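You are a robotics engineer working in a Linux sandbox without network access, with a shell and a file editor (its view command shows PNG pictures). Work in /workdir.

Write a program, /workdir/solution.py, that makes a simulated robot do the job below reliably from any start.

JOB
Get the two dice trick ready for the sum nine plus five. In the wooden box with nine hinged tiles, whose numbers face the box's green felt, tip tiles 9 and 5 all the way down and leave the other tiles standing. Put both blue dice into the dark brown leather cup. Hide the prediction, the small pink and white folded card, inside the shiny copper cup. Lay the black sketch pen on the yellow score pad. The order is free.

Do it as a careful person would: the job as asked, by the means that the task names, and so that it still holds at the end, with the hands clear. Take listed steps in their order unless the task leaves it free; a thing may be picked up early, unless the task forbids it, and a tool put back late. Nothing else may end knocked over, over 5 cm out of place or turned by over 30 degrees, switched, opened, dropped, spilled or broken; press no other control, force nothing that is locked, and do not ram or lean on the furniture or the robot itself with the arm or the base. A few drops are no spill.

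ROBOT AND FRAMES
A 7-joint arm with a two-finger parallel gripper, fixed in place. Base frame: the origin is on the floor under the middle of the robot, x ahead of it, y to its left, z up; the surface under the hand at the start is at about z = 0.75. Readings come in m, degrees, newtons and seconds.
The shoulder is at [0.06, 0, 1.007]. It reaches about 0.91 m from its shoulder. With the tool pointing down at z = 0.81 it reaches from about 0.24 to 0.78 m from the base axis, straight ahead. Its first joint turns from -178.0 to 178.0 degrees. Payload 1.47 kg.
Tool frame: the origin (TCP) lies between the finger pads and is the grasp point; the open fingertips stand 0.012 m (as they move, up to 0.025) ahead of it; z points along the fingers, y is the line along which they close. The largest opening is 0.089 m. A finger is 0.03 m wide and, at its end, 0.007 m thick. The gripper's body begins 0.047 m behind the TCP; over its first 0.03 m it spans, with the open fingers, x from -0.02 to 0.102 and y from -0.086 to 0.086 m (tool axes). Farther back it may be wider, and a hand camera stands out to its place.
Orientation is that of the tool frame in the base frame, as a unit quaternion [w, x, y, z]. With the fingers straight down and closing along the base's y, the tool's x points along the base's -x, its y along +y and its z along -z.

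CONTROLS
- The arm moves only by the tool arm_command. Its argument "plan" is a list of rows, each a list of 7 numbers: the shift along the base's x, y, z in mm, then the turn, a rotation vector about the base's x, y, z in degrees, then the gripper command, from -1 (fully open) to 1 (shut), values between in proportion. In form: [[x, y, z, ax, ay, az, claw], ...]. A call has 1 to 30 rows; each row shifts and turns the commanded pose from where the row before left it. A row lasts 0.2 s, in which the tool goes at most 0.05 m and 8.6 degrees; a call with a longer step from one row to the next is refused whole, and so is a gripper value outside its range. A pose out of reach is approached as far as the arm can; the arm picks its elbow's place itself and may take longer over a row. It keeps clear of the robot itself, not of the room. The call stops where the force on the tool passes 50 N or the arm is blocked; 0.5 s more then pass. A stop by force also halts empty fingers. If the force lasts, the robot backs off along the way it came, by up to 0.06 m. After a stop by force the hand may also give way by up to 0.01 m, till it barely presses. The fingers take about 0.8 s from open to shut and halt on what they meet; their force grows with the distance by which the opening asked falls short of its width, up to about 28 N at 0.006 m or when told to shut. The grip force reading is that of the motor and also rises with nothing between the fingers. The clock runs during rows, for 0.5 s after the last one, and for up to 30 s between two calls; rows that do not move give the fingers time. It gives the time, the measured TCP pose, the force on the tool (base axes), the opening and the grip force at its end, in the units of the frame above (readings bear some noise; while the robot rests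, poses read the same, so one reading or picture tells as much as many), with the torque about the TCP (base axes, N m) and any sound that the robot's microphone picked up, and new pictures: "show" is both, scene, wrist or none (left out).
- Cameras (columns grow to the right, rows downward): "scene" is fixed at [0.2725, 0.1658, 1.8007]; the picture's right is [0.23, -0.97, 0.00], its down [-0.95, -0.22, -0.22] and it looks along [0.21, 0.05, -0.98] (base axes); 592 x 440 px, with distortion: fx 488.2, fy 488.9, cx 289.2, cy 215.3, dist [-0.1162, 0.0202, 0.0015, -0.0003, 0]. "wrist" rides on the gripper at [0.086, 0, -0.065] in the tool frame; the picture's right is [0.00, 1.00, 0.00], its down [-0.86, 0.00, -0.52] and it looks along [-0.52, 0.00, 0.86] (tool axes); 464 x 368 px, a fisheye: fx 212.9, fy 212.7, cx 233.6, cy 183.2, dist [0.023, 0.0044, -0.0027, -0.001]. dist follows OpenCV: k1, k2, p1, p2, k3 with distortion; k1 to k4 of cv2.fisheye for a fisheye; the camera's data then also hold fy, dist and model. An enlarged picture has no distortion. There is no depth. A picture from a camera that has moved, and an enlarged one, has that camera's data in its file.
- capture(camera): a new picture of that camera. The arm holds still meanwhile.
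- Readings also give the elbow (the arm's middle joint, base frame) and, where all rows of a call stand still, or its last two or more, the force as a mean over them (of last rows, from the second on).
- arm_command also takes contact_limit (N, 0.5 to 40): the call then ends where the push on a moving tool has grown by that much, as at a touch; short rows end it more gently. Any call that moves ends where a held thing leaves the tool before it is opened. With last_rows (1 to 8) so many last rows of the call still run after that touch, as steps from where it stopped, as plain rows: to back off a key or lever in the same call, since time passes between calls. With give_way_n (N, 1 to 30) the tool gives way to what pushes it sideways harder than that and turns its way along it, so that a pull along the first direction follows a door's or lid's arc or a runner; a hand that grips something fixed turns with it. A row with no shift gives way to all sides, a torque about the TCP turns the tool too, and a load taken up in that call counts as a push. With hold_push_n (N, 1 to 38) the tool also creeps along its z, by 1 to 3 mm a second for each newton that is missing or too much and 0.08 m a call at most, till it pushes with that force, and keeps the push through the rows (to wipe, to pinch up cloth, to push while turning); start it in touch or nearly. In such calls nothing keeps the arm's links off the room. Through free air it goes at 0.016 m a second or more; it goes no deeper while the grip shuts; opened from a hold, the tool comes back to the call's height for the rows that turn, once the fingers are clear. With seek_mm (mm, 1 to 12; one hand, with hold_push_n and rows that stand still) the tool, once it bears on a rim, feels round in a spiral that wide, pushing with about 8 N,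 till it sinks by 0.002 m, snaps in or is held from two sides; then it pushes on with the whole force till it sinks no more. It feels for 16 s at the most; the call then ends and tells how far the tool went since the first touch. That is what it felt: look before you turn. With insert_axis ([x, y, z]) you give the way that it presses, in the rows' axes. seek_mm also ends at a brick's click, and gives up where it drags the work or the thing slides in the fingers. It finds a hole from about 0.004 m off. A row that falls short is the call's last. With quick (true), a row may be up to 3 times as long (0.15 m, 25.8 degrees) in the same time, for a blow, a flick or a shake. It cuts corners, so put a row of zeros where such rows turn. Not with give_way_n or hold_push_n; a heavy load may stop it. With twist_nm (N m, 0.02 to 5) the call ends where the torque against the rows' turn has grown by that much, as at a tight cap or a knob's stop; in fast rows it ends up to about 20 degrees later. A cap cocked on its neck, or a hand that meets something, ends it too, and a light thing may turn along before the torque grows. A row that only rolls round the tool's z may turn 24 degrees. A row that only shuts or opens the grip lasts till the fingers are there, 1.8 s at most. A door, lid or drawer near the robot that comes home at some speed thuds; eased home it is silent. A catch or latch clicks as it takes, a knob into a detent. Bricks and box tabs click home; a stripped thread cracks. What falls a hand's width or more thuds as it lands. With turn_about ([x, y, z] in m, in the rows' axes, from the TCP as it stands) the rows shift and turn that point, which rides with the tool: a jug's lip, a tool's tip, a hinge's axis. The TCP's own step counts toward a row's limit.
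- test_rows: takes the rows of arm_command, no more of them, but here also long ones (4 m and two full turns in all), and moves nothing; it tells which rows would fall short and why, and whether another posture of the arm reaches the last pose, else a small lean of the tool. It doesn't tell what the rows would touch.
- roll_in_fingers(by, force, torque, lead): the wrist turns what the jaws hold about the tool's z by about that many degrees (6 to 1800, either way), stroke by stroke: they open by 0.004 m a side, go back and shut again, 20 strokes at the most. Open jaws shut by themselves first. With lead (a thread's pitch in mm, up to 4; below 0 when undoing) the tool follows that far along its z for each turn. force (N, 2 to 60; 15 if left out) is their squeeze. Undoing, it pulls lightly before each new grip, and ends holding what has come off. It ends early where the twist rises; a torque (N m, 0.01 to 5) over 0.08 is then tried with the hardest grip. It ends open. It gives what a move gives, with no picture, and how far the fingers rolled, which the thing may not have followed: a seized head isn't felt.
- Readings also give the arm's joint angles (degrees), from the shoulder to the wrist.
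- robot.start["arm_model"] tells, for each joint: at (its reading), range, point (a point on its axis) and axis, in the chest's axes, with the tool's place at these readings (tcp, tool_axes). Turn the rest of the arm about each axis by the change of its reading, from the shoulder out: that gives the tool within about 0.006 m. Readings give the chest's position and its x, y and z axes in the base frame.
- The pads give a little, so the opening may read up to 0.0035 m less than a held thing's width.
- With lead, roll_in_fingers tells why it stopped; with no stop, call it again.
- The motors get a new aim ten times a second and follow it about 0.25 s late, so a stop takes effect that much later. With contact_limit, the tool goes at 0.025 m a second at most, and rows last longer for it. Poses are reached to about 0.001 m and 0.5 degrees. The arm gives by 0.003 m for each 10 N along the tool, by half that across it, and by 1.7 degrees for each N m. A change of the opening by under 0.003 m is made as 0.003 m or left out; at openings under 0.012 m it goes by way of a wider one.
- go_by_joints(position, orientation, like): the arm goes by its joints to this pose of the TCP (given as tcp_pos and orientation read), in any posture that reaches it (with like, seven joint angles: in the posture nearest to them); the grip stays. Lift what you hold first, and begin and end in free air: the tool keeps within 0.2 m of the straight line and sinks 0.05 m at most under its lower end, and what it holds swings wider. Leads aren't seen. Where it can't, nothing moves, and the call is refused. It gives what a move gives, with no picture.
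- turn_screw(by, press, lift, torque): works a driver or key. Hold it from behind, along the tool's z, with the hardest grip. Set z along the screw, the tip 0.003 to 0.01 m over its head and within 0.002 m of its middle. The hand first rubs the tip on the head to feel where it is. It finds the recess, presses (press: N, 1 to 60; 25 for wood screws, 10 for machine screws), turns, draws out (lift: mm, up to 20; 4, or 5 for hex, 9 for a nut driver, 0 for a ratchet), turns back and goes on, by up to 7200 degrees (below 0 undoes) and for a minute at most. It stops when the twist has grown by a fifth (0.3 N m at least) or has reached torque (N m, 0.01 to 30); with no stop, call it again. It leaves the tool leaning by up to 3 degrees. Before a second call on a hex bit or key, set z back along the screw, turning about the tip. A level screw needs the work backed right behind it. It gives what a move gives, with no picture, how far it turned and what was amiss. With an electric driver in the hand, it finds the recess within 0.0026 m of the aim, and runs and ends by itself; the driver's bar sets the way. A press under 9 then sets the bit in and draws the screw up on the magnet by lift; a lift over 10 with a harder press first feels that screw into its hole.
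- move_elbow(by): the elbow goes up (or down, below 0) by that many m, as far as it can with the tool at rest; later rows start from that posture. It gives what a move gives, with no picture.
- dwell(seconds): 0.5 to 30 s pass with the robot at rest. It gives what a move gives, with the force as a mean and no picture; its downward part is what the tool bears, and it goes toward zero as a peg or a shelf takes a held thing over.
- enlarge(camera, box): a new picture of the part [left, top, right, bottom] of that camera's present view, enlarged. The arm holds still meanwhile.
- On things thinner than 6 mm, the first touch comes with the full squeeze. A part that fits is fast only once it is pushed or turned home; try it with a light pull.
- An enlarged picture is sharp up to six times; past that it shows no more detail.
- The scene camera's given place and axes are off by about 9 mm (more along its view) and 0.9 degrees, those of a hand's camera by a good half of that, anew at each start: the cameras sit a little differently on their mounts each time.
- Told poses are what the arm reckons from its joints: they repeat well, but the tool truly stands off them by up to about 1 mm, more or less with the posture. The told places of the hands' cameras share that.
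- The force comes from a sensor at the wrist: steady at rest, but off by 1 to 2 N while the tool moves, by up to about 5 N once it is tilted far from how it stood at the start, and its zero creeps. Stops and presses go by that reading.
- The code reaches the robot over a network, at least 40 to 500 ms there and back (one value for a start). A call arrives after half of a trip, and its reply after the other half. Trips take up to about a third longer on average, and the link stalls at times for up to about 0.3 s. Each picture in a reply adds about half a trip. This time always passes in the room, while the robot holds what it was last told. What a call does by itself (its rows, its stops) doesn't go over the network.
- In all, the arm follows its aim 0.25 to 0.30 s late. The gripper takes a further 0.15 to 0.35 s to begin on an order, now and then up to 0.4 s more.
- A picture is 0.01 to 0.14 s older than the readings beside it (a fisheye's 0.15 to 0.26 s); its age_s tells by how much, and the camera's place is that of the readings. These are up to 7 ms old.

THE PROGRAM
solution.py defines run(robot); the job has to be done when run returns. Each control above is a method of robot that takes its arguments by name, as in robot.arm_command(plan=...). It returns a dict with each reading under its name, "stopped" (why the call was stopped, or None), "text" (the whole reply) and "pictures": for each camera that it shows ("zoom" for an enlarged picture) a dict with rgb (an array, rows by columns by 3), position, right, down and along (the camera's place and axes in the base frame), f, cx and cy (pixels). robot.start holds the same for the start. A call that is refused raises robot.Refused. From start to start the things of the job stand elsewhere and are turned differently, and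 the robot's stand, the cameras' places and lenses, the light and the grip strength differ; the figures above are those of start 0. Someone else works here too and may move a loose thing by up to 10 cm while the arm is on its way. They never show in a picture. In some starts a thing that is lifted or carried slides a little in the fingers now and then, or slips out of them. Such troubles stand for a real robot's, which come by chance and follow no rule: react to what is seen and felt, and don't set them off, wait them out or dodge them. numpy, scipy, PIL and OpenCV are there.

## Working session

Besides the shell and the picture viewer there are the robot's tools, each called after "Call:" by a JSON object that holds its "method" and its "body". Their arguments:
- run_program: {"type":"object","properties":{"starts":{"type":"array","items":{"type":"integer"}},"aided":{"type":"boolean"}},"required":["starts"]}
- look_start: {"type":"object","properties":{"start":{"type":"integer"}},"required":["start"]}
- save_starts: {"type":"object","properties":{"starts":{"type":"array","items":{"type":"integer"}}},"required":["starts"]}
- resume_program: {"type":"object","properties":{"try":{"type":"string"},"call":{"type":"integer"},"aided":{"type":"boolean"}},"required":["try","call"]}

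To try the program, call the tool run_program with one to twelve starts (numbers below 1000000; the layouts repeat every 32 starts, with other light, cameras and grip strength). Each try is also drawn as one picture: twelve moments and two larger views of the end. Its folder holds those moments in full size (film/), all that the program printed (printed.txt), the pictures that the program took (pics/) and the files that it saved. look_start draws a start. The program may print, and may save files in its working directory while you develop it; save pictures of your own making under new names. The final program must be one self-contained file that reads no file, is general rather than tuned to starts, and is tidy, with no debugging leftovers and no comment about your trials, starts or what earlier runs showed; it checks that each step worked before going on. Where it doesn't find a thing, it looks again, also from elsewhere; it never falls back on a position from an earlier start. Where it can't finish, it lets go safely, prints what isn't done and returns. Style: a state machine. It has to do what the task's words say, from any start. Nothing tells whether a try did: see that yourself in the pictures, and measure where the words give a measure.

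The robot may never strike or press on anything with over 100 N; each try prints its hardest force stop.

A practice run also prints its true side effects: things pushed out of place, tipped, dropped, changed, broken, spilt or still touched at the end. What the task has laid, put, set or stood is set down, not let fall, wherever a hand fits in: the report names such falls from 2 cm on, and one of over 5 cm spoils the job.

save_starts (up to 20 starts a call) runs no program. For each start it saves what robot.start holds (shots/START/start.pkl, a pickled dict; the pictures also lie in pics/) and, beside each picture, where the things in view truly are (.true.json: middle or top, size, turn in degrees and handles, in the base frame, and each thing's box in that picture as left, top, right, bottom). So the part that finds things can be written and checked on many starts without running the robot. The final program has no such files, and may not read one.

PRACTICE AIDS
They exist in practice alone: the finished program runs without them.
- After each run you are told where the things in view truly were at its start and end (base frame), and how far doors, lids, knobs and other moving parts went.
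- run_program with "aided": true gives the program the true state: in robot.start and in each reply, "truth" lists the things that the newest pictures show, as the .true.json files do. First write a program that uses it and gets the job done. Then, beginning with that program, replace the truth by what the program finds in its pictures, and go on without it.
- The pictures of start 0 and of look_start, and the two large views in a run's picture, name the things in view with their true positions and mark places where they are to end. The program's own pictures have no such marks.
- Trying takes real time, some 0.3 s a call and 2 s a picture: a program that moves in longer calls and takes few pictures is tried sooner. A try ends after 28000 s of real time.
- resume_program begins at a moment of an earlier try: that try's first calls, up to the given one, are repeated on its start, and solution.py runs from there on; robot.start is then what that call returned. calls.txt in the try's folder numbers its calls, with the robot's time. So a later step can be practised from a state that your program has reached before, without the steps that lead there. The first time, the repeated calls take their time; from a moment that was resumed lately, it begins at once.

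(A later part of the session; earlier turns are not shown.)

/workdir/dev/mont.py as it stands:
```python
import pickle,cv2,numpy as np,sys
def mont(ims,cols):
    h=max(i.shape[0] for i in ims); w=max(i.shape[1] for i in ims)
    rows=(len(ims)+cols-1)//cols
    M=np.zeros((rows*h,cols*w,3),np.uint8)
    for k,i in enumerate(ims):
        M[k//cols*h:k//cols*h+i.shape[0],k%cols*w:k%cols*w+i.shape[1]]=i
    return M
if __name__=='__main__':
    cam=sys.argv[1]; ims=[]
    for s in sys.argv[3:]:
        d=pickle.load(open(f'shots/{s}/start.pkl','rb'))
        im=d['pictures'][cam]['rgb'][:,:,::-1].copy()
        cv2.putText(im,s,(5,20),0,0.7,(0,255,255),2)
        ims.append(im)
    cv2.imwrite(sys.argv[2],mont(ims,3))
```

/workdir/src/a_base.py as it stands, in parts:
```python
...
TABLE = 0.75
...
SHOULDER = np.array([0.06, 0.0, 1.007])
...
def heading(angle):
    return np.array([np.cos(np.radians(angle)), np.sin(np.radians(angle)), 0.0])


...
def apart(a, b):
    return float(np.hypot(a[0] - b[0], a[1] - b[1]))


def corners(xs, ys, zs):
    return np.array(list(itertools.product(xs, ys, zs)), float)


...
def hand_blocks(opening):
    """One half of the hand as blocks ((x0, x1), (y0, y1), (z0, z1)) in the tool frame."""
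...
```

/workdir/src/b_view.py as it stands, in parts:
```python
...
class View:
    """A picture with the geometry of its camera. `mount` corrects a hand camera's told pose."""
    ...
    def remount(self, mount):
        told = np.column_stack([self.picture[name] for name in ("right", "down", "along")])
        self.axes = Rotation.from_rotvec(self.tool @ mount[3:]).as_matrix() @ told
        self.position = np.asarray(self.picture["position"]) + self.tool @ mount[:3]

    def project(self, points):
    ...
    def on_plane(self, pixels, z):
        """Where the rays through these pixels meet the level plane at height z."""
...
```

View /workdir/tmp/a.png

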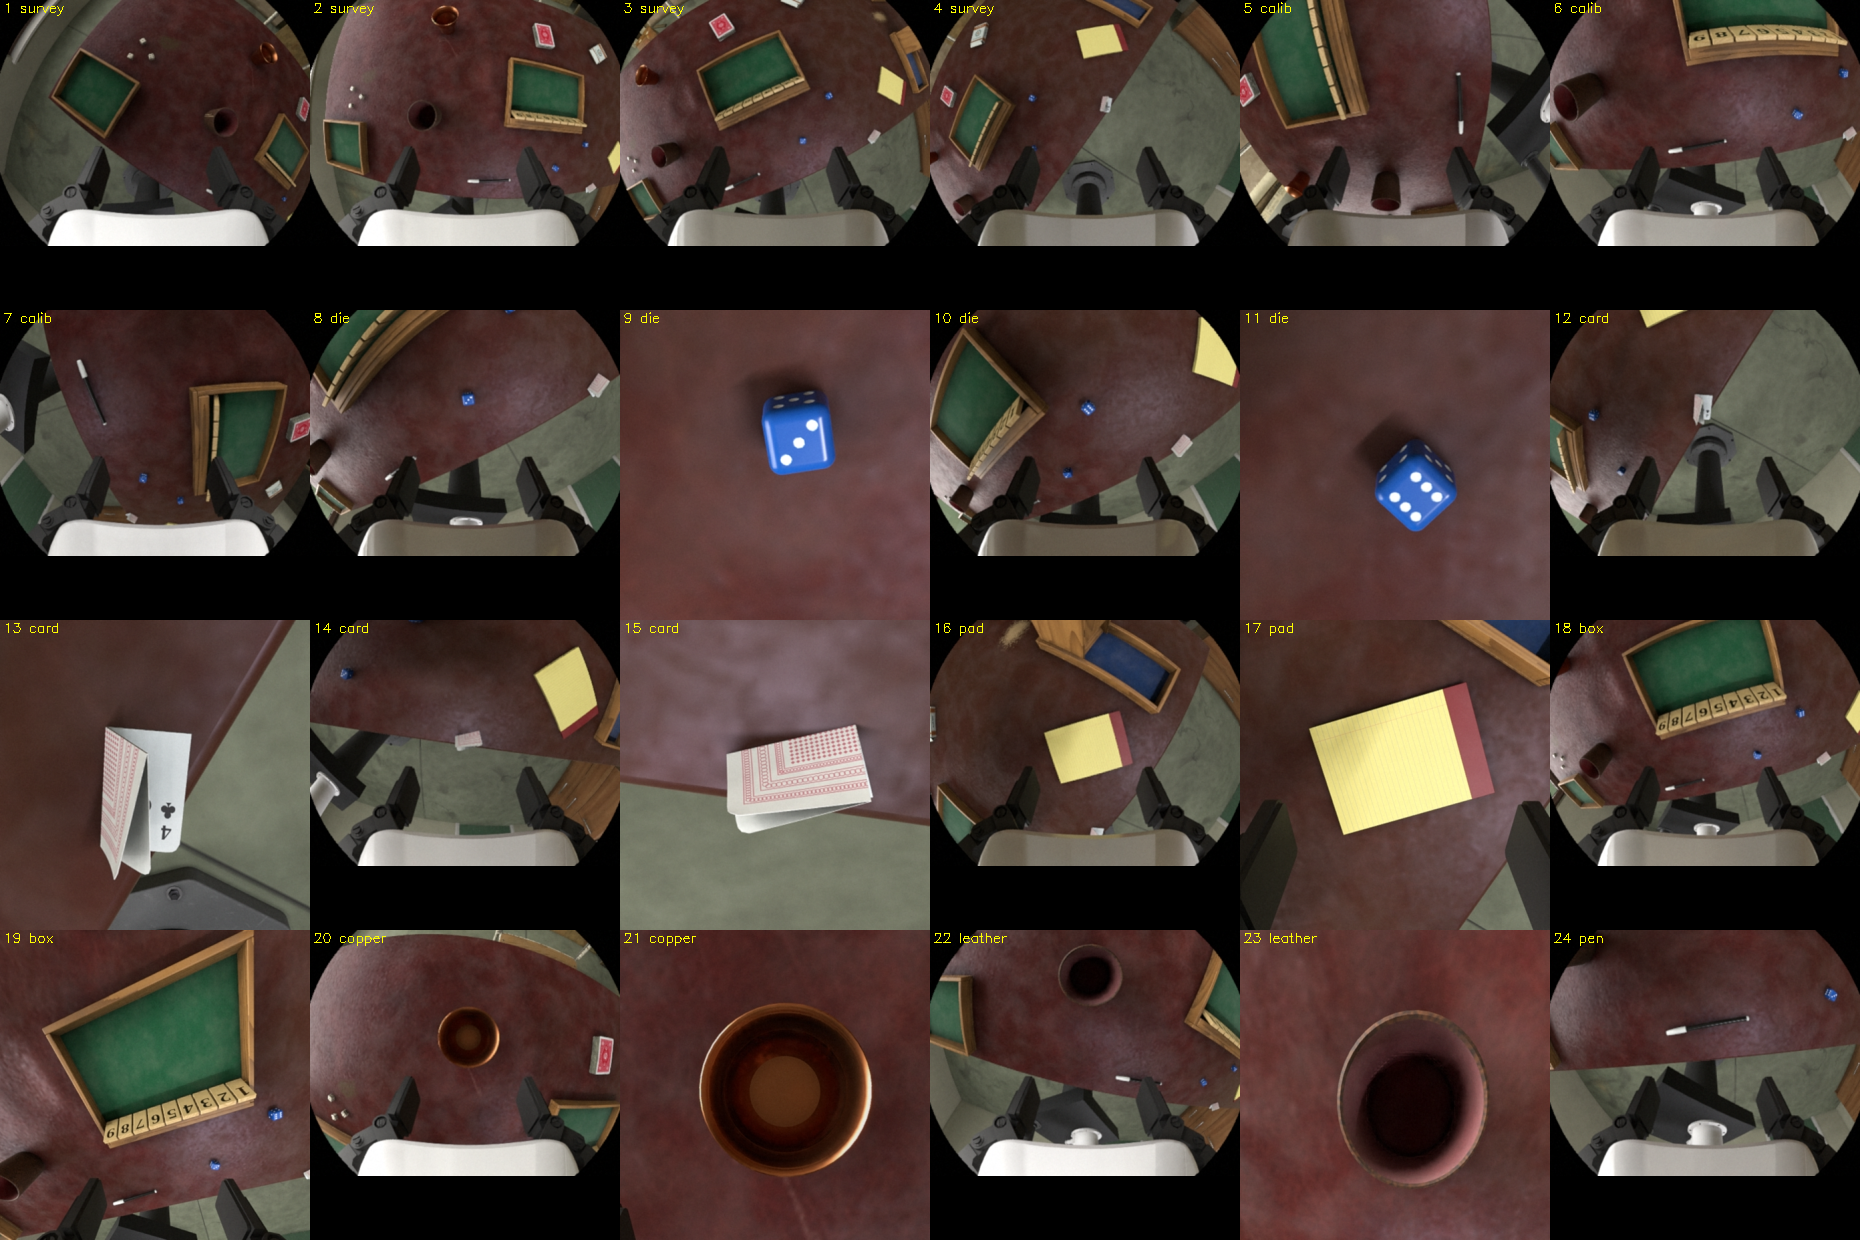

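Call:
{"method": "run_program", "body": {"starts": [40,34,37,42,53,54,59], "aided": true}}

```text
start 40: the program ran to its end; ended at 48 s after 42 calls; force stops 0; side effects: none; picture: runs/008_start40/film.png
truly, at the start (base frame, m): number nine tile middle [0.527, 0.34, 0.789], turned to -0.0 degrees (shut 0.0, open 118.0); number five tile middle [0.61, 0.257, 0.789], turned to -0.0 degrees (shut 0.0, open 118.0); blue die middle [0.509, 0.028, 0.759], turned -64.0 degrees; dice cup middle [0.391, 0.366, 0.794], turned 63.0 degrees; blue die middle [0.547, -0.058, 0.759], turned -178.0 degrees; folded card middle [0.69, -0.142, 0.75], turned -127.0 degrees; conjuring cup middle [0.496, 0.714, 0.79], turned -147.0 degrees; black sketch pen middle [0.34, 0.219, 0.755], turned -40.0 degrees; score pad middle [0.868, -0.153, 0.754], turned -110.0 degrees; pen cap middle [0.296, 0.256, 0.755], turned -40.0 degrees
truly, at the end (base frame, m): number nine tile middle [0.527, 0.34, 0.789], turned to -0.0 degrees (shut 0.0, open 118.0); number five tile middle [0.61, 0.257, 0.789], turned to -0.0 degrees (shut 0.0, open 118.0); blue die middle [0.509, 0.028, 0.759], turned -64.0 degrees; dice cup middle [0.391, 0.366, 0.794], turned 63.0 degrees; blue die middle [0.547, -0.058, 0.759], turned -178.0 degrees; folded card middle [0.69, -0.142, 0.75], turned -127.0 degrees; conjuring cup middle [0.496, 0.714, 0.79], turned -147.0 degrees; black sketch pen middle [0.34, 0.219, 0.755], turned -40.0 degrees; score pad middle [0.868, -0.153, 0.754], turned -110.0 degrees; pen cap middle [0.296, 0.256, 0.755], turned -40.0 degrees; number eight tile middle [0.547, 0.319, 0.789], turned to -0.0 degrees (shut 0.0, open 118.0); number seven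 tile middle [0.568, 0.298, 0.789], turned to -0.0 degrees (shut 0.0, open 118.0); number six tile middle [0.589, 0.278, 0.789], turned to -0.0 degrees (shut 0.0, open 118.0); number four tile middle [0.631, 0.236, 0.789], turned to -0.0 degrees (shut 0.0, open 118.0); number three tile middle [0.652, 0.215, 0.789], turned to -0.0 degrees (shut 0.0, open 118.0); number tile box middle [0.657, 0.304, 0.768], turned 135.0 degrees
truly, parts that move: number nine tile turns from 0 (shut) to 118 (open) degrees: -0 at the start, -0 to -0 on the way, -0 at the end; number five tile turns from 0 (shut) to 118 (open) degrees: -0 at the start, -0 to -0 on the way, -0 at the end; dice drawer slides from 0 (shut) to 300 (open) mm: 0 at the start, 0 to 0 on the way, 0 at the end; number eight tile turns from 0 (shut) to 118 (open) degrees: -0 at the start, -0 to -0 on the way, -0 at the end; number seven tile turns from 0 (shut) to 118 (open) degrees: -0 at the start, -0 to -0 on the way, -0 at the end; number six tile turns from 0 (shut) to 118 (open) degrees: -0 at the start, -0 to -0 on the way, -0 at the end; number four tile turns from 0 (shut) to 118 (open) degrees: -0 at the start, -0 to -0 on the way, -0 at the end; number three tile turns from 0 (shut) to 118 (open) degrees: -0 at the start, -0 to -0 on the way, -0 at the end

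start 34: the program ran to its end; ended at 49 s after 42 calls; force stops 0; side effects: none; picture: runs/008_start34/film.png
truly, at the start (base frame, m): number nine tile middle [0.42, 0.517, 0.789], turned to -0.0 degrees (shut 0.0, open 118.0); number five tile middle [0.504, 0.434, 0.789], turned to -0.0 degrees (shut 0.0, open 118.0); blue die middle [0.217, 0.552, 0.759], turned 149.0 degrees; dice cup middle [0.133, 0.499, 0.794], turned 7.0 degrees; blue die middle [0.409, 0.166, 0.759], turned -92.0 degrees; folded card middle [0.3, 0.274, 0.75], turned -95.0 degrees; conjuring cup middle [0.444, 0.782, 0.79], turned 86.0 degrees; black sketch pen middle [0.234, 0.395, 0.755], turned -40.0 degrees; score pad middle [0.567, 0.119, 0.754], turned 167.0 degrees; folded card leaf middle [0.293, 0.275, 0.764], turned to 0.3 degrees (shut -50.0, open 120.0); number one tile middle [0.587, 0.35, 0.789], turned to -0.0 degrees (shut 0.0, open 118.0); number two tile middle [0.566, 0.371, 0.789], turned to -0.0 degrees (shut 0.0, open 118.0); number three tile middle [0.546, 0.392, 0.789], turned to -0.0 degrees (shut 0.0, open 118.0); number four tile middle [0.525, 0.413, 0.789], turned to -0.0 degrees (shut 0.0, open 118.0)
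truly, at the end (base frame, m): number nine tile middle [0.42, 0.517, 0.789], turned to -0.0 degrees (shut 0.0, open 118.0); number five tile middle [0.504, 0.434, 0.789], turned to -0.0 degrees (shut 0.0, open 118.0); blue die middle [0.217, 0.552, 0.759], turned 149.0 degrees; dice cup middle [0.133, 0.499, 0.794], turned 7.0 degrees; blue die middle [0.409, 0.166, 0.759], turned -92.0 degrees; folded card middle [0.3, 0.274, 0.75], turned -95.0 degrees; conjuring cup middle [0.444, 0.782, 0.79], turned 86.0 degrees; black sketch pen middle [0.234, 0.395, 0.755], turned -40.0 degrees; score pad middle [0.567, 0.119, 0.754], turned 167.0 degrees; pen cap middle [0.19, 0.432, 0.755], turned -40.0 degrees; folded card leaf middle [0.293, 0.275, 0.764], turned to 0.3 degrees (shut -50.0, open 120.0); number eight tile middle [0.441, 0.496, 0.789], turned to -0.0 degrees (shut 0.0, open 118.0); number seven tile middle [0.462, 0.475, 0.789], turned to -0.0 degrees (shut 0.0, open 118.0); number six tile middle [0.483, 0.454, 0.789], turned to -0.0 degrees (shut 0.0, open 118.0); number four tile middle [0.525, 0.413, 0.789], turned to -0.0 degrees (shut 0.0, open 118.0); number three tile middle [0.546, 0.392, 0.789], turned to -0.0 degrees (shut 0.0, open 118.0)
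truly, parts that move: number nine tile turns from 0 (shut) to 118 (open) degrees: -0 at the start, -0 to -0 on the way, -0 at the end; number five tile turns from 0 (shut) to 118 (open) degrees: -0 at the start, -0 to -0 on the way, -0 at the end; folded card leaf turns from -50 (shut) to 120 (open) degrees: 0.3 at the start, 0.3 to 0.3 on the way, 0.3 at the end; number one tile turns from 0 (shut) to 118 (open) degrees: -0 at the start, -0 to -0 on the way, -0 at the end; number two tile turns from 0 (shut) to 118 (open) degrees: -0 at the start, -0 to -0 on the way, -0 at the end; number three tile turns from 0 (shut) to 118 (open) degrees: -0 at the start, -0 to -0 on the way, -0 at the end; number four tile turns from 0 (shut) to 118 (open) degrees: -0 at the start, -0 to -0 on the way, -0 at the end; number six tile turns from 0 (shut) to 118 (open) degrees: -0 at the start, -0 to -0 on the way, -0 at the end

start 37: the program ran to its end; ended at 63 s after 42 calls; force stops 0; side effects: none; picture: runs/008_start37/film.png
truly, at the start (base frame, m): number nine tile middle [0.42, 0.446, 0.789], turned to -0.0 degrees (shut 0.0, open 118.0); number five tile middle [0.504, 0.363, 0.789], turned to -0.0 degrees (shut 0.0, open 118.0); blue die middle [0.307, 0.509, 0.759], turned 51.0 degrees; dice cup middle [0.34, 0.387, 0.794], turned -27.0 degrees; blue die middle [0.55, 0.173, 0.759], turned 96.0 degrees; folded card middle [0.455, 0.049, 0.75], turned -48.0 degrees; conjuring cup middle [0.18, 0.762, 0.79], turned 146.0 degrees; black sketch pen middle [0.234, 0.325, 0.755], turned -40.0 degrees; score pad middle [0.764, -0.076, 0.754], turned -91.0 degrees; pen cap middle [0.19, 0.362, 0.755], turned -40.0 degrees; number eight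 tile middle [0.441, 0.425, 0.789], turned to -0.0 degrees (shut 0.0, open 118.0); number seven tile middle [0.462, 0.405, 0.789], turned to -0.0 degrees (shut 0.0, open 118.0); number six tile middle [0.483, 0.384, 0.789], turned to -0.0 degrees (shut 0.0, open 118.0); number four tile middle [0.525, 0.342, 0.789], turned to -0.0 degrees (shut 0.0, open 118.0)
truly, at the end (base frame, m): number nine tile middle [0.42, 0.446, 0.789], turned to -0.0 degrees (shut 0.0, open 118.0); number five tile middle [0.504, 0.363, 0.789], turned to -0.0 degrees (shut 0.0, open 118.0); blue die middle [0.307, 0.509, 0.759], turned 51.0 degrees; dice cup middle [0.34, 0.387, 0.794], turned -27.0 degrees; blue die middle [0.55, 0.173, 0.759], turned 96.0 degrees; folded card middle [0.455, 0.049, 0.75], turned -48.0 degrees; conjuring cup middle [0.18, 0.762, 0.79], turned 146.0 degrees; black sketch pen middle [0.234, 0.325, 0.755], turned -40.0 degrees; score pad middle [0.764, -0.076, 0.754], turned -91.0 degrees; pen cap middle [0.19, 0.362, 0.755], turned -40.0 degrees; number eight tile middle [0.441, 0.425, 0.789], turned to -0.0 degrees (shut 0.0, open 118.0); number seven tile middle [0.462, 0.405, 0.789], turned to -0.0 degrees (shut 0.0, open 118.0); number six tile middle [0.483, 0.384, 0.789], turned to -0.0 degrees (shut 0.0, open 118.0); number four tile middle [0.525, 0.342, 0.789], turned to -0.0 degrees (shut 0.0, open 118.0); number three tile middle [0.546, 0.321, 0.789], turned to -0.0 degrees (shut 0.0, open 118.0); number tile box middle [0.551, 0.41, 0.768], turned 135.0 degrees
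truly, parts that move: number nine tile turns from 0 (shut) to 118 (open) degrees: -0 at the start, -0 to -0 on the way, -0 at the end; number five tile turns from 0 (shut) to 118 (open) degrees: -0 at the start, -0 to -0 on the way, -0 at the end; number eight tile turns from 0 (shut) to 118 (open) degrees: -0 at the start, -0 to -0 on the way, -0 at the end; number seven tile turns from 0 (shut) to 118 (open) degrees: -0 at the start, -0 to -0 on the way, -0 at the end; number six tile turns from 0 (shut) to 118 (open) degrees: -0 at the start, -0 to -0 on the way, -0 at the end; number four tile turns from 0 (shut) to 118 (open) degrees: -0 at the start, -0 to -0 on the way, -0 at the end; number three tile turns from 0 (shut) to 118 (open) degrees: -0 at the start, -0 to -0 on the way, -0 at the end; number two tile turns from 0 (shut) to 118 (open) degrees: -0 at the start, -0 to -0 on the way, -0 at the end

start 42: the program ran to its end; ended at 54 s after 42 calls; force stops 0; side effects: none; picture: runs/008_start42/film.png
truly, at the start (base frame, m): number nine tile middle [0.491, 0.517, 0.789], turned to -0.0 degrees (shut 0.0, open 118.0); number five tile middle [0.575, 0.434, 0.789], turned to -0.0 degrees (shut 0.0, open 118.0); blue die middle [0.311, 0.315, 0.759], turned -143.0 degrees; dice cup middle [0.254, 0.607, 0.794], turned -143.0 degrees; blue die middle [0.369, 0.301, 0.759], turned -120.0 degrees; folded card middle [0.437, 0.462, 0.75], turned 124.0 degrees; conjuring cup middle [0.254, 0.814, 0.79], turned 151.0 degrees; black sketch pen middle [0.304, 0.395, 0.755], turned -40.0 degrees; score pad middle [0.75, 0.166, 0.754], turned -102.0 degrees; folded card leaf middle [0.443, 0.466, 0.764], turned to 0.3 degrees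 (shut -50.0, open 120.0); pen cap middle [0.261, 0.432, 0.755], turned -40.0 degrees; number eight tile middle [0.512, 0.496, 0.789], turned to -0.0 degrees (shut 0.0, open 118.0); number seven tile middle [0.533, 0.475, 0.789], turned to -0.0 degrees (shut 0.0, open 118.0); number six tile middle [0.554, 0.454, 0.789], turned to -0.0 degrees (shut 0.0, open 118.0); number four tile middle [0.595, 0.413, 0.789], turned to -0.0 degrees (shut 0.0, open 118.0); number three tile middle [0.616, 0.392, 0.789], turned to -0.0 degrees (shut 0.0, open 118.0)
truly, at the end (base frame, m): number nine tile middle [0.491, 0.517, 0.789], turned to -0.0 degrees (shut 0.0, open 118.0); number five tile middle [0.575, 0.434, 0.789], turned to -0.0 degrees (shut 0.0, open 118.0); blue die middle [0.311, 0.315, 0.759], turned -143.0 degrees; dice cup middle [0.254, 0.607, 0.794], turned -143.0 degrees; blue die middle [0.369, 0.301, 0.759], turned -120.0 degrees; folded card middle [0.437, 0.462, 0.75], turned 124.0 degrees; conjuring cup middle [0.254, 0.814, 0.79], turned 151.0 degrees; black sketch pen middle [0.304, 0.395, 0.755], turned -40.0 degrees; score pad middle [0.75, 0.166, 0.754], turned -102.0 degrees; pen cap middle [0.261, 0.432, 0.755], turned -40.0 degrees; folded card leaf middle [0.443, 0.466, 0.764], turned to 0.3 degrees (shut -50.0, open 120.0); number eight tile middle [0.512, 0.496, 0.789], turned to -0.0 degrees (shut 0.0, open 118.0); number seven tile middle [0.533, 0.475, 0.789], turned to -0.0 degrees (shut 0.0, open 118.0); number six tile middle [0.554, 0.454, 0.789], turned to -0.0 degrees (shut 0.0, open 118.0); number four tile middle [0.595, 0.413, 0.789], turned to -0.0 degrees (shut 0.0, open 118.0); number three tile middle [0.616, 0.392, 0.789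], turned to -0.0 degrees (shut 0.0, open 118.0)
truly, parts that move: number nine tile turns from 0 (shut) to 118 (open) degrees: -0 at the start, -0 to -0 on the way, -0 at the end; number five tile turns from 0 (shut) to 118 (open) degrees: -0 at the start, -0 to -0 on the way, -0 at the end; folded card leaf turns from -50 (shut) to 120 (open) degrees: 0.3 at the start, 0.3 to 0.3 on the way, 0.3 at the end; number eight tile turns from 0 (shut) to 118 (open) degrees: -0 at the start, -0 to -0 on the way, -0 at the end; number seven tile turns from 0 (shut) to 118 (open) degrees: -0 at the start, -0 to -0 on the way, -0 at the end; number six tile turns from 0 (shut) to 118 (open) degrees: -0 at the start, -0 to -0 on the way, -0 at the end; number four tile turns from 0 (shut) to 118 (open) degrees: -0 at the start, -0 to -0 on the way, -0 at the end; number three tile turns from 0 (shut) to 118 (open) degrees: -0 at the start, -0 to -0 on the way, -0 at the end

start 53: the program ran to its end; ended at 69 s after 42 calls; force stops 0; side effects: none; picture: runs/008_start53/film.png
truly, at the start (base frame, m): number nine tile middle [0.597, 0.27, 0.789], turned to -0.0 degrees (shut 0.0, open 118.0); number five tile middle [0.681, 0.186, 0.789], turned to -0.0 degrees (shut 0.0, open 118.0); blue die middle [0.605, 0.111, 0.759], turned -29.0 degrees; dice cup middle [0.455, 0.297, 0.794], turned 133.0 degrees; blue die middle [0.701, 0.061, 0.759], turned -89.0 degrees; folded card middle [0.6, -0.073, 0.75], turned 122.0 degrees; conjuring cup middle [0.543, 0.649, 0.79], turned 9.0 degrees; black sketch pen middle [0.411, 0.148, 0.755], turned -40.0 degrees; score pad middle [0.8, -0.104, 0.754], turned -141.0 degrees; pen cap middle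 [0.367, 0.185, 0.755], turned -40.0 degrees
truly, at the end (base frame, m): number nine tile middle [0.597, 0.27, 0.789], turned to -0.0 degrees (shut 0.0, open 118.0); number five tile middle [0.681, 0.186, 0.789], turned to -0.0 degrees (shut 0.0, open 118.0); blue die middle [0.605, 0.111, 0.759], turned -29.0 degrees; dice cup middle [0.455, 0.297, 0.794], turned 133.0 degrees; blue die middle [0.701, 0.061, 0.759], turned -89.0 degrees; folded card middle [0.6, -0.073, 0.75], turned 122.0 degrees; conjuring cup middle [0.543, 0.649, 0.79], turned 9.0 degrees; black sketch pen middle [0.411, 0.148, 0.755], turned -40.0 degrees; score pad middle [0.8, -0.104, 0.754], turned -141.0 degrees; pen cap middle [0.367, 0.185, 0.755], turned -40.0 degrees; number eight tile middle [0.618, 0.249, 0.789], turned to -0.0 degrees (shut 0.0, open 118.0); number seven tile middle [0.639, 0.228, 0.789], turned to -0.0 degrees (shut 0.0, open 118.0); number six tile middle [0.66, 0.207, 0.789], turned to -0.0 degrees (shut 0.0, open 118.0); number four tile middle [0.702, 0.165, 0.789], turned to -0.0 degrees (shut 0.0, open 118.0); folded card leaf middle [0.606, -0.07, 0.764], turned to 0.3 degrees (shut -50.0, open 120.0); number three tile middle [0.722, 0.144, 0.789], turned to -0.0 degrees (shut 0.0, open 118.0)
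truly, parts that move: number nine tile turns from 0 (shut) to 118 (open) degrees: -0 at the start, -0 to -0 on the way, -0 at the end; number five tile turns from 0 (shut) to 118 (open) degrees: -0 at the start, -0 to -0 on the way, -0 at the end; number eight tile turns from 0 (shut) to 118 (open) degrees: -0 at the start, -0 to -0 on the way, -0 at the end; number seven tile turns from 0 (shut) to 118 (open) degrees: -0 at the start, -0 to -0 on the way, -0 at the end; number six tile turns from 0 (shut) to 118 (open) degrees: -0 at the start, -0 to -0 on the way, -0 at the end; number four tile turns from 0 (shut) to 118 (open) degrees: -0 at the start, -0 to -0 on the way, -0 at the end; number three tile turns from 0 (shut) to 118 (open) degrees: -0 at the start, -0 to -0 on the way, -0 at the end; number two tile turns from 0 (shut) to 118 (open) degrees: -0 at the start, -0 to -0 on the way, -0 at the end

start 54: the program ran to its end; ended at 45 s after 42 calls; force stops 0; side effects: none; picture: runs/008_start54/film.png
truly, at the start (base frame, m): number nine tile middle [0.42, 0.446, 0.789], turned to -0.0 degrees (shut 0.0, open 118.0); number five tile middle [0.504, 0.363, 0.789], turned to -0.0 degrees (shut 0.0, open 118.0); blue die middle [0.284, 0.246, 0.759], turned -97.0 degrees; dice cup middle [0.256, 0.564, 0.794], turned -11.0 degrees; blue die middle [0.206, 0.285, 0.759], turned -130.0 degrees; folded card middle [0.334, 0.275, 0.75], turned -134.0 degrees; conjuring cup middle [0.404, 0.585, 0.79], turned 133.0 degrees; black sketch pen middle [0.234, 0.325, 0.755], turned -40.0 degrees; score pad middle [0.71, 0.036, 0.754], turned 38.0 degrees; folded card leaf middle [0.328, 0.28, 0.764], turned to 0.3 degrees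 (shut -50.0, open 120.0); number six tile middle [0.483, 0.384, 0.789], turned to -0.0 degrees (shut 0.0, open 118.0); number four tile middle [0.525, 0.342, 0.789], turned to -0.0 degrees (shut 0.0, open 118.0); number seven tile middle [0.462, 0.405, 0.789], turned to -0.0 degrees (shut 0.0, open 118.0); number three tile middle [0.546, 0.321, 0.789], turned to -0.0 degrees (shut 0.0, open 118.0); number eight tile middle [0.441, 0.425, 0.789], turned to -0.0 degrees (shut 0.0, open 118.0); number two tile middle [0.566, 0.3, 0.789], turned to -0.0 degrees (shut 0.0, open 118.0)
truly, at the end (base frame, m): number nine tile middle [0.42, 0.446, 0.789], turned to -0.0 degrees (shut 0.0, open 118.0); number five tile middle [0.504, 0.363, 0.789], turned to -0.0 degrees (shut 0.0, open 118.0); blue die middle [0.284, 0.246, 0.759], turned -97.0 degrees; dice cup middle [0.256, 0.564, 0.794], turned -11.0 degrees; blue die middle [0.206, 0.285, 0.759], turned -130.0 degrees; folded card middle [0.334, 0.275, 0.75], turned -134.0 degrees; conjuring cup middle [0.404, 0.585, 0.79], turned 133.0 degrees; black sketch pen middle [0.234, 0.325, 0.755], turned -40.0 degrees; score pad middle [0.71, 0.036, 0.754], turned 38.0 degrees; pen cap middle [0.19, 0.362, 0.755], turned -40.0 degrees; folded card leaf middle [0.328, 0.28, 0.764], turned to 0.3 degrees (shut -50.0, open 120.0); number eight tile middle [0.441, 0.425, 0.789], turned to -0.0 degrees (shut 0.0, open 118.0); number seven tile middle [0.462, 0.405, 0.789], turned to -0.0 degrees (shut 0.0, open 118.0); number six tile middle [0.483, 0.384, 0.789], turned to -0.0 degrees (shut 0.0, open 118.0); number four tile middle [0.525, 0.342, 0.789], turned to -0.0 degrees (shut 0.0, open 118.0); number three tile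 middle [0.546, 0.321, 0.789], turned to -0.0 degrees (shut 0.0, open 118.0)
truly, parts that move: number nine tile turns from 0 (shut) to 118 (open) degrees: -0 at the start, -0 to -0 on the way, -0 at the end; number five tile turns from 0 (shut) to 118 (open) degrees: -0 at the start, -0 to -0 on the way, -0 at the end; folded card leaf turns from -50 (shut) to 120 (open) degrees: 0.3 at the start, 0.3 to 0.3 on the way, 0.3 at the end; number six tile turns from 0 (shut) to 118 (open) degrees: -0 at the start, -0 to -0 on the way, -0 at the end; number four tile turns from 0 (shut) to 118 (open) degrees: -0 at the start, -0 to -0 on the way, -0 at the end; number seven tile turns from 0 (shut) to 118 (open) degrees: -0 at the start, -0 to -0 on the way, -0 at the end; number three tile turns from 0 (shut) to 118 (open) degrees: -0 at the start, -0 to -0 on the way, -0 at the end; number eight tile turns from 0 (shut) to 118 (open) degrees: -0 at the start, -0 to -0 on the way, -0 at the end

start 59: the program ran to its end; ended at 44 s after 42 calls; force stops 0; side effects: none; picture: runs/008_start59/film.png
truly, at the start (base frame, m): number nine tile middle [0.491, 0.446, 0.789], turned to -0.0 degrees (shut 0.0, open 118.0); number five tile middle [0.575, 0.363, 0.789], turned to -0.0 degrees (shut 0.0, open 118.0); blue die middle [0.258, 0.295, 0.759], turned 93.0 degrees; dice cup middle [0.399, 0.4, 0.794], turned 120.0 degrees; blue die middle [0.379, 0.207, 0.759], turned -91.0 degrees; folded card middle [0.596, 0.018, 0.75], turned -97.0 degrees; conjuring cup middle [0.464, 0.685, 0.79], turned 4.0 degrees; black sketch pen middle [0.304, 0.325, 0.755], turned -40.0 degrees; score pad middle [0.843, 0.053, 0.754], turned -79.0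 degrees; pen cap middle [0.261, 0.362, 0.755], turned -40.0 degrees
truly, at the end (base frame, m): number nine tile middle [0.491, 0.446, 0.789], turned to -0.0 degrees (shut 0.0, open 118.0); number five tile middle [0.575, 0.363, 0.789], turned to -0.0 degrees (shut 0.0, open 118.0); blue die middle [0.258, 0.295, 0.759], turned 93.0 degrees; dice cup middle [0.399, 0.4, 0.794], turned 120.0 degrees; blue die middle [0.379, 0.207, 0.759], turned -91.0 degrees; folded card middle [0.596, 0.018, 0.75], turned -97.0 degrees; conjuring cup middle [0.464, 0.685, 0.79], turned 4.0 degrees; black sketch pen middle [0.304, 0.325, 0.755], turned -40.0 degrees; score pad middle [0.843, 0.053, 0.754], turned -79.0 degrees; pen cap middle [0.261, 0.362, 0.755], turned -40.0 degrees; number eight tile middle [0.512, 0.425, 0.789], turned to -0.0 degrees (shut 0.0, open 118.0); number seven tile middle [0.533, 0.405, 0.789], turned to -0.0 degrees (shut 0.0, open 118.0); number six tile middle [0.554, 0.384, 0.789], turned to -0.0 degrees (shut 0.0, open 118.0); number four tile middle [0.595, 0.342, 0.789], turned to -0.0 degrees (shut 0.0, open 118.0); number three tile middle [0.616, 0.321, 0.789], turned to -0.0 degrees (shut 0.0, open 118.0); number tile box middle [0.622, 0.41, 0.768], turned 135.0 degrees
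truly, parts that move: number nine tile turns from 0 (shut) to 118 (open) degrees: -0 at the start, -0 to -0 on the way, -0 at the end; number five tile turns from 0 (shut) to 118 (open) degrees: -0 at the start, -0 to -0 on the way, -0 at the end; number eight tile turns from 0 (shut) to 118 (open) degrees: -0 at the start, -0 to -0 on the way, -0 at the end; number seven tile turns from 0 (shut) to 118 (open) degrees: -0 at the start, -0 to -0 on the way, -0 at the end; number six tile turns from 0 (shut) to 118 (open) degrees: -0 at the start, -0 to -0 on the way, -0 at the end; number four tile turns from 0 (shut) to 118 (open) degrees: -0 at the start, -0 to -0 on the way, -0 at the end; number three tile turns from 0 (shut) to 118 (open) degrees: -0 at the start, -0 to -0 on the way, -0 at the end; number one tile turns from 0 (shut) to 118 (open) degrees: -0 at the start, -0 to -0 on the way, -0 at the end
```

```bash
cd /workdir; cat >> src/b_view.py <<'E'
    def outline(self, shapes, shape=None):
        """A mask of convex bodies, each given by its corners."""
        mask = np.zeros(self.rgb.shape[:2], np.uint8)
        for points in shapes:
            pixels = np.clip(self.project(points), -2000, 2000)
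            cv2.fillConvexPoly(mask, cv2.convexHull(np.round(16 * pixels).astype(np.int32)), 1, shift=4)
        return mask

    def free(self, margin=0.004):
        """The pixels that show the room, and neither the hand nor the fisheye's black border."""
        mask = np.ones(self.rgb.shape[:2], bool)
        if self.tcp is not None:
            blocks = [corners(*(np.linspace(a - margin, b + margin, 4) for a, b in block))
                      for block in hand_blocks(self.opening)[:7]]
            mask &= self.outline([(block * [1, side, 1]) @ self.tool.T + self.tcp
                                  for block in blocks for side in (1, -1)]) == 0
        if self.fisheye:
            rows, columns = np.indices(mask.shape)
            mask &= np.hypot(columns - self.centre[0], rows - self.centre[1]) < 1.05 * self.focal[0]
        return mask

    def sample(self, image, points):
        """The values of a picture-sized array at a two-dimensional array of points."""
        pixels = self.project(points).astype(np.float32)
        return cv2.remap(image.astype(np.float32), pixels[..., 0], pixels[..., 1], cv2.INTER_LINEAR)

    def shows(self, points):
        return self.sample(self.free(), np.reshape(points, (1, -1, 3)))[0] > 0.99


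def level_grid(centre, half, step, z):
    """A square of points at height z; rows run along x and columns along y."""
    ticks = np.arange(-half, half + step / 2, step)
    x, y = np.meshgrid(centre[0] + ticks, centre[1] + ticks, indexing="ij")
    return np.dstack([x, y, np.full(x.shape, z)])


def blur(image, sigma):
    return cv2.GaussianBlur(image.astype(np.float32), (0, 0), sigma)


def shrink(mask, radius):
    kernel = cv2.getStructuringElement(cv2.MORPH_ELLIPSE, (2 * radius + 1,) * 2)
    return cv2.erode(mask.astype(np.uint8), kernel) > 0


def grow(mask, radius):
    return ~shrink(~mask, radius)


# ---------------------------------------------------------------- calibration

def table_grain(view, grid):
    """The table top's mottling seen from straight above, and where it is plain table."""
    flat = view.sample(blur(view.rgb, 0.8), grid) + 4
    red, green, blue = np.moveaxis(flat, 2, 0)
    steep = np.linalg.norm(grid - view.position, axis=2) < 1.8 * (view.position[2] - TABLE)
    plain = (view.sample(view.free(), grid) > 0.99) & steep & (red > 1.12 * green)
    plain = shrink(plain & (green - blue < 0.3 * (red - blue) + 3), 3)
    weight = plain.astype(np.float32)
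    tone = np.log(red / (green + blue)) * weight
    grain = blur(tone, 1.2) / (blur(weight, 1.2) + 1e-3) - blur(tone, 8) / (blur(weight, 8) + 1e-3)
    return grain * weight, plain


def grain_matches(first, second, grid, reach, size=15):
    """Pairs of grid points at which two flattened pictures show the same patch of table."""
    (grain_a, plain_a), (grain_b, plain_b) = first, second
    both = cv2.blur((plain_a & plain_b).astype(np.float32), (2 * size + 1,) * 2) > 0.97
    step, edge, pairs = grid[1, 0, 0] - grid[0, 0, 0], size + reach, []
    for i, j in itertools.product(range(edge, len(grid) - edge, 10), repeat=2):
        if not both[i, j]:
            continue
        score = cv2.matchTemplate(grain_b[i - edge:i + edge + 1, j - edge:j + edge + 1],
                                  grain_a[i - size:i + size + 1, j - size:j + size + 1], cv2.TM_CCOEFF_NORMED)
        r, c = np.unravel_index(score.argmax(), score.shape)
        if score[r, c] > 0.6 and 0 < min(r, c) and max(r, c) < 2 * reach:
            fine = [(a - b) / (2 * (a + b - 2 * m) - 1e-9) for a, m, b in (score[r - 1:r + 2, c], score[r, c - 1:c + 2])]
            pairs.append((grid[i, j], grid[i, j] + step * np.array([r - reach + fine[0], c - reach + fine[1], 0])))
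    return np.array(pairs)


def calibrate(views, centre):
    """The hand camera's shift and turn on its mount that make all views of the table agree."""
    grid = level_grid(centre, 0.5, 0.002, TABLE)
    spread = np.array([0.005] * 3 + [0.01] * 3)
    mount = np.zeros(6)
    for reach in (14, 4):
        grains = [table_grain(view, grid) for view in views]
        links = []
        for a, b in itertools.combinations(range(len(views)), 2):
            pairs = grain_matches(grains[a], grains[b], grid, reach)
            if len(pairs):
                pairs = pairs[::1 + len(pairs) // 60]
                links.append((views[a], views[a].project(pairs[:, 0]), views[b], views[b].project(pairs[:, 1])))

        def misfit(scaled):
            for view in views:
                view.remount(scaled * spread)
            gaps = [(a.on_plane(pa, TABLE) - b.on_plane(pb, TABLE))[:, :2].ravel() for a, pa, b, pb in links]
            return np.concatenate([*gaps, 0.001 * scaled]) / 0.001

        fit = least_squares(misfit, mount / spread, loss="soft_l1")
        mount, gaps = fit.x * spread, np.abs(misfit(fit.x))
    return mount, len(gaps) // 2, 0.001 * float(np.median(gaps))

E
cat > dev/off.py <<'E'
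import pickle,glob,sys,time,os
import numpy as np
for f in ('a_base','b_view','b2_sight'):
    if os.path.exists(f'/workdir/src/{f}.py'): exec(compile(open(f'/workdir/src/{f}.py').read(),f,'exec'),globals())
sys.path.insert(0,'/workdir/dev')
from mont import mont
RUNS=sorted(glob.glob('/workdir/runs/007_*')+glob.glob('/workdir/runs/008_*'))
def load(run,calib=True):
    L=pickle.load(open(run+'/log.pkl','rb'))
    m=np.load(run+'/mount.npy') if calib and os.path.exists(run+'/mount.npy') else None
    V=[]
    for e in L:
        v=View(e['picture'],e['tool'],(m if m is not None else e['mount']) if e['tcp'] is not None else np.zeros(6),e['tcp'],e['opening']); v.tag=e['tag']; v.truth=e['truth']; v.by=e['by']; V.append(v)
    return V
def truths(V):
    T={}; dice=[]
    for v in V:
        for t in v.truth or []:
            if t['name'] in('blue die',):
                if all(apart(t['centre'],d['centre'])>0.01 for d in dice): dice.append(t)
            else: T[t['name']]=t
    T['dice']=dice; return T
def save(ims,cols,w=None,out='/workdir/tmp/a.png'):
    o=[]
    for im in ims:
        im=np.asarray(im)
        if im.dtype==bool: im=im*255
        im=np.clip(im,0,255).astype(np.uint8)
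        if im.ndim==2: im=np.dstack([im]*3)
        if w: im=cv2.resize(im,None,fx=w/im.shape[1],fy=w/im.shape[1],interpolation=cv2.INTER_AREA)
        o.append(im[:,:,::-1])
    cv2.imwrite(out,mont(o,cols))
E
cat > dev/t_cal.py <<'E'
from off import *
for r in RUNS:
    V=load(r,False); T=truths(V); vs=[v for v in V if v.tag in('survey','calib')]
    t=time.process_time(); m,n,g=calibrate(vs,SHOULDER+0.55*heading(35)); t=time.process_time()-t
    np.save(r+'/mount.npy',m)
    print(r[-11:],np.round(m[:3]*1000,1),np.round(np.degrees(m[3:]),2),n,round(g*1000,2),'t',round(t,1))
    for mm in (np.zeros(6),m):
      out=[]
      for v in V:
        if v.tag=='die' and not v.fisheye:
            v.remount(mm); f=v.rgb.astype(float); b=(f[...,2]>1.3*f[...,0]+5).astype(np.uint8)
            c=max(cv2.findContours(b,0,1)[0],key=cv2.contourArea); M=cv2.moments(cv2.convexHull(c))
            p=v.on_plane([M['m10']/M['m00'],M['m01']/M['m00']],0.7595)
            d=min(T['dice'],key=lambda d:apart(d['centre'],p)); out.append(np.round(1000*(p-d['centre'])[:2],1))
      print('    ',out)
V=load(RUNS[0]); g=level_grid(SHOULDER+0.55*heading(35),0.5,0.002,TABLE)
save([128+2000*table_grain(V[i],g)[0] for i in (2,3,6)]+[V[i].rgb*(0.4+0.6*V[i].free())[...,None] for i in (2,6,17)],3,450)
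E
cd dev; python3 t_cal.py
```

```text
007_start47 [ 1.6 -0.3 -8. ] [ 0.44 -0.16  0.05] 728 0.76 t 2.1
     [array([ 2.7, -4.4]), array([ 2.2, -4.9])]
     [array([ 0.8, -2.9]), array([-0.2, -3.3])]
008_start34 [-5.1 -2.2  7.3] [-0.13  0.25  0.45] 645 0.52 t 1.9
     [array([ 2.6, -1.9]), array([ 0.1, -4.3])]
     [array([-0.3, -2.3]), array([-2.2, -2.7])]
008_start37 [ 1.7  1.9 -1.8] [ 0.13 -0.31  0.25] 723 0.46 t 1.9
     [array([-1.1, -1.3]), array([-0.8, -1.6])]
     [array([-0.3, -2.1]), array([-0.7, -2.8])]
008_start40 [-0.5  2.6 -5.3] [-0.67 -0.19 -0.12] 662 0.76 t 2.0
     [array([1.2, 4.8]), array([2.4, 4.2])]
     [array([-1.8, -0.3]), array([-1.5, -0.5])]
008_start42 [-5.4 -9.7  5.1] [-0.13  0.2  -0.2 ] 825 0.66 t 2.2
     [array([ 9.5, -3.5]), array([ 8.8, -4.7])]
     [array([0.6, 0. ]), array([ 0.2, -0.1])]
008_start53 [-9.2 -5.   9.5] [-0.29 -0.15  0.05] 875 0.59 t 2.3
     [array([ 7.9, -4.4]), array([ 8. , -4.7])]
     [array([ 0.9, -1.4]), array([ 1.1, -1.2])]
008_start54 [-10.1   2.1   0.9] [ 0.43 -0.15  0.  ] 614 0.69 t 1.7
     [array([6.7, 6.1]), array([4.8, 7.4])]
     [array([ 0.1, -2.1]), array([ 0.5, -2.1])]
008_start59 [-0.7 -1.6 -6.6] [-0.48  0.1  -0.63] 667 0.56 t 1.7
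     [array([-1.1,  2. ]), array([-0.9,  1.5])]
     [array([-1.8, -0.9]), array([-2.6, -1. ])]
```

View /workdir/tmp/a.png

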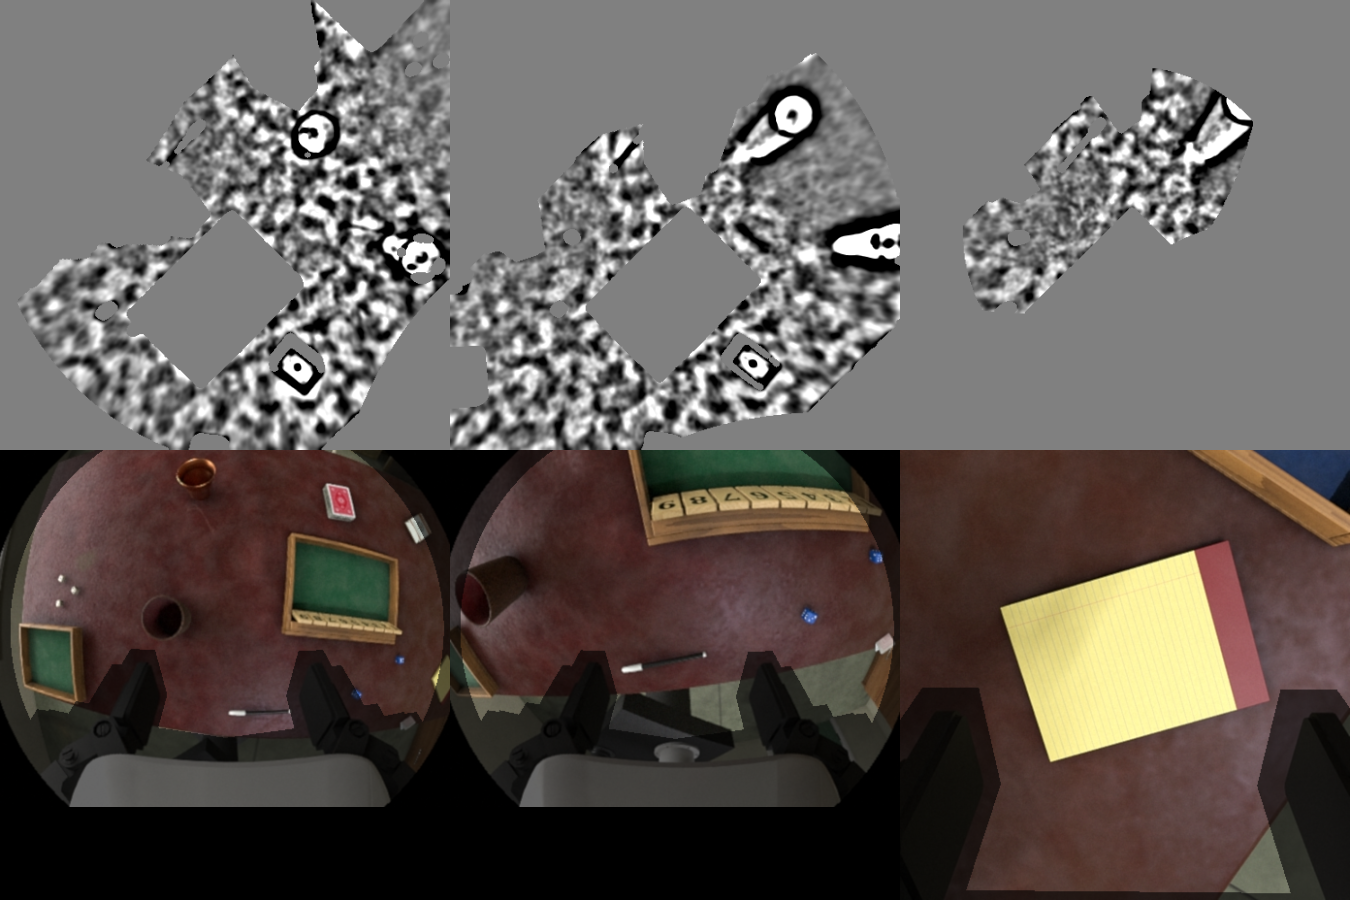

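```bash
cd /workdir/dev; cat > t_cal2.py <<'E'
from off import *
def dieerr(V,T,mm):
    out=[]
    for v in V:
        if v.tag=='die':
            v.remount(mm); f=v.rgb.astype(float); b=(f[...,2]>1.3*f[...,0]+5).astype(np.uint8)
            best=None
            for c in cv2.findContours(b,0,1)[0]:
                if cv2.contourArea(c)<60: continue
                M=cv2.moments(cv2.convexHull(c)); p=v.on_plane([M['m10']/M['m00'],M['m01']/M['m00']],0.7595)
                d=min(T['dice'],key=lambda d:apart(d['centre'],p)); k=np.hypot(*(v.project(p)-v.centre))
                if best is None or k<best[0]: best=(k,np.round(1000*(p-d['centre'])[:2],1))
            out.append(best[1])
    return np.array(out).ravel()
for r in RUNS:
    V=load(r,False); T=truths(V); print(r)
    for name,vs in (('sv+cal',[v for v in V if v.tag in('survey','calib')]),('low',[v for v in V if v.tcp is not None and v.fisheye and v.tag!='survey']),('all',[v for v in V if v.tcp is not None and v.fisheye])):
        for v in vs: v.remount(np.zeros(6))
        m,n,g=calibrate(vs,SHOULDER+0.55*heading(35))
        print('  ',name,np.round(m[:3]*1000,1),np.round(np.degrees(m[3:]),2),n,round(g*1000,2),dieerr(V,T,m))
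E
python3 t_cal2.py
```

```text
/workdir/runs/007_start47
   sv+cal [ 1.6 -0.3 -8. ] [ 0.44 -0.16  0.05] 728 0.76 [ 0.3 -2.2  0.8 -2.9 -0.7 -2.6 -0.2 -3.3]
   low [ 1.6 -0.6 -8.3] [ 0.43 -0.12  0.08] 1160 0.68 [ 0.4 -1.9  0.9 -2.6 -0.6 -2.3 -0.1 -3. ]
   all [ 1.7 -0.8 -8.2] [ 0.39 -0.12  0.07] 2901 0.76 [ 0.4 -1.9  0.9 -2.5 -0.6 -2.2 -0.  -2.9]
/workdir/runs/008_start34
   sv+cal [-5.1 -2.2  7.3] [-0.13  0.25  0.45] 645 0.52 [-0.5 -1.6 -0.3 -2.3 -3.1 -2.  -2.2 -2.7]
   low [-4.7 -2.2  7.9] [-0.13  0.13  0.43] 1717 0.47 [-0.4 -1.4 -0.3 -2.1 -2.9 -1.9 -2.  -2.6]
   all [-4.9 -2.3  7.7] [-0.15  0.2   0.44] 2991 0.52 [-0.5 -1.4 -0.3 -2.1 -2.9 -1.8 -2.1 -2.6]
/workdir/runs/008_start37
   sv+cal [ 1.7  1.9 -1.8] [ 0.13 -0.31  0.25] 723 0.46 [-0.9 -1.4 -0.3 -2.1 -1.2 -2.1 -0.7 -2.8]
   low [ 1.8  1.3 -1.2] [ 0.03 -0.38  0.3 ] 1737 0.6 [-1.2 -1.2 -0.5 -1.9 -1.2 -1.8 -0.7 -2.5]
   all [ 1.7  1.3 -1.4] [ 0.04 -0.35  0.27] 3458 0.57 [-1.2 -1.2 -0.5 -1.9 -1.2 -1.8 -0.7 -2.5]
/workdir/runs/008_start40
   sv+cal [-0.5  2.6 -5.3] [-0.67 -0.19 -0.12] 662 0.76 [-2.3  0.1 -1.8 -0.3 -2.4  0.  -1.5 -0.5]
   low [ 0.6  1.5 -4.8] [-0.89 -0.44 -0.12] 1161 0.66 [-2.   0.3 -1.5  0.  -2.1  0.3 -1.2 -0.3]
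   all [-0.5  2.1 -5.2] [-0.77 -0.22 -0.07] 2795 0.76 [-2.3  0.2 -1.8 -0.1 -2.4  0.2 -1.5 -0.4]
/workdir/runs/008_start42
   sv+cal [-5.4 -9.7  5.1] [-0.13  0.2  -0.2 ] 825 0.66 [ 0.2  0.8  0.6  0.  -0.1  0.8  1.9 -1.3]
   low [-5.2 -9.9  4.6] [-0.12  0.2  -0.19] 1583 0.52 [ 0.1  1.   0.5  0.2 -0.4  1.   1.7 -1.1]
   all [-5.4 -9.9  4.8] [-0.14  0.22 -0.21] 3374 0.61 [ 0.1  0.9  0.5  0.1 -0.3  0.9  1.8 -1.2]
/workdir/runs/008_start53
   sv+cal [-9.2 -5.   9.5] [-0.29 -0.15  0.05] 875 0.59 [ 0.1 -0.6  0.9 -1.4  0.4 -0.3  1.1 -1.2]
   low [-9.1 -4.6  9.7] [-0.2  -0.21  0.11] 1530 0.57 [-0.  -0.6  0.8 -1.4  0.3 -0.3  1.  -1.2]
   all [-9.  -5.2  9.9] [-0.31 -0.22  0.06] 3271 0.62 [ 0.1 -0.5  0.9 -1.3  0.4 -0.2  1.1 -1.1]
/workdir/runs/008_start54
   sv+cal [-10.1   2.1   0.9] [ 0.43 -0.15  0.  ] 614 0.69 [ 0.1 -1.3  0.1 -2.1 -0.  -1.4  0.5 -2.1]
   low [-9.3  0.7  1.9] [ 0.15 -0.38  0.05] 1468 0.71 [-0.1 -0.9 -0.  -1.6 -0.3 -1.1  0.2 -1.7]
   all [-10.    1.3   1.3] [ 0.28 -0.2   0.04] 2802 0.79 [-0.2 -1.  -0.1 -1.8 -0.3 -1.3  0.2 -1.9]
/workdir/runs/008_start59
   sv+cal [-0.7 -1.6 -6.6] [-0.48  0.1  -0.63] 667 0.56 [-2.3 -0.1 -1.8 -0.9 -2.8 -0.1 -2.6 -1. ]
   low [-0.9 -2.2 -5.9] [-0.58  0.1  -0.64] 1640 0.51 [-2.4  0.1 -1.9 -0.7 -2.8  0.1 -2.6 -0.8]
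   all [-0.7 -2.  -6.3] [-0.54  0.11 -0.63] 3248 0.54 [-2.3  0.1 -1.8 -0.8 -2.8  0.1 -2.6 -0.8]
```

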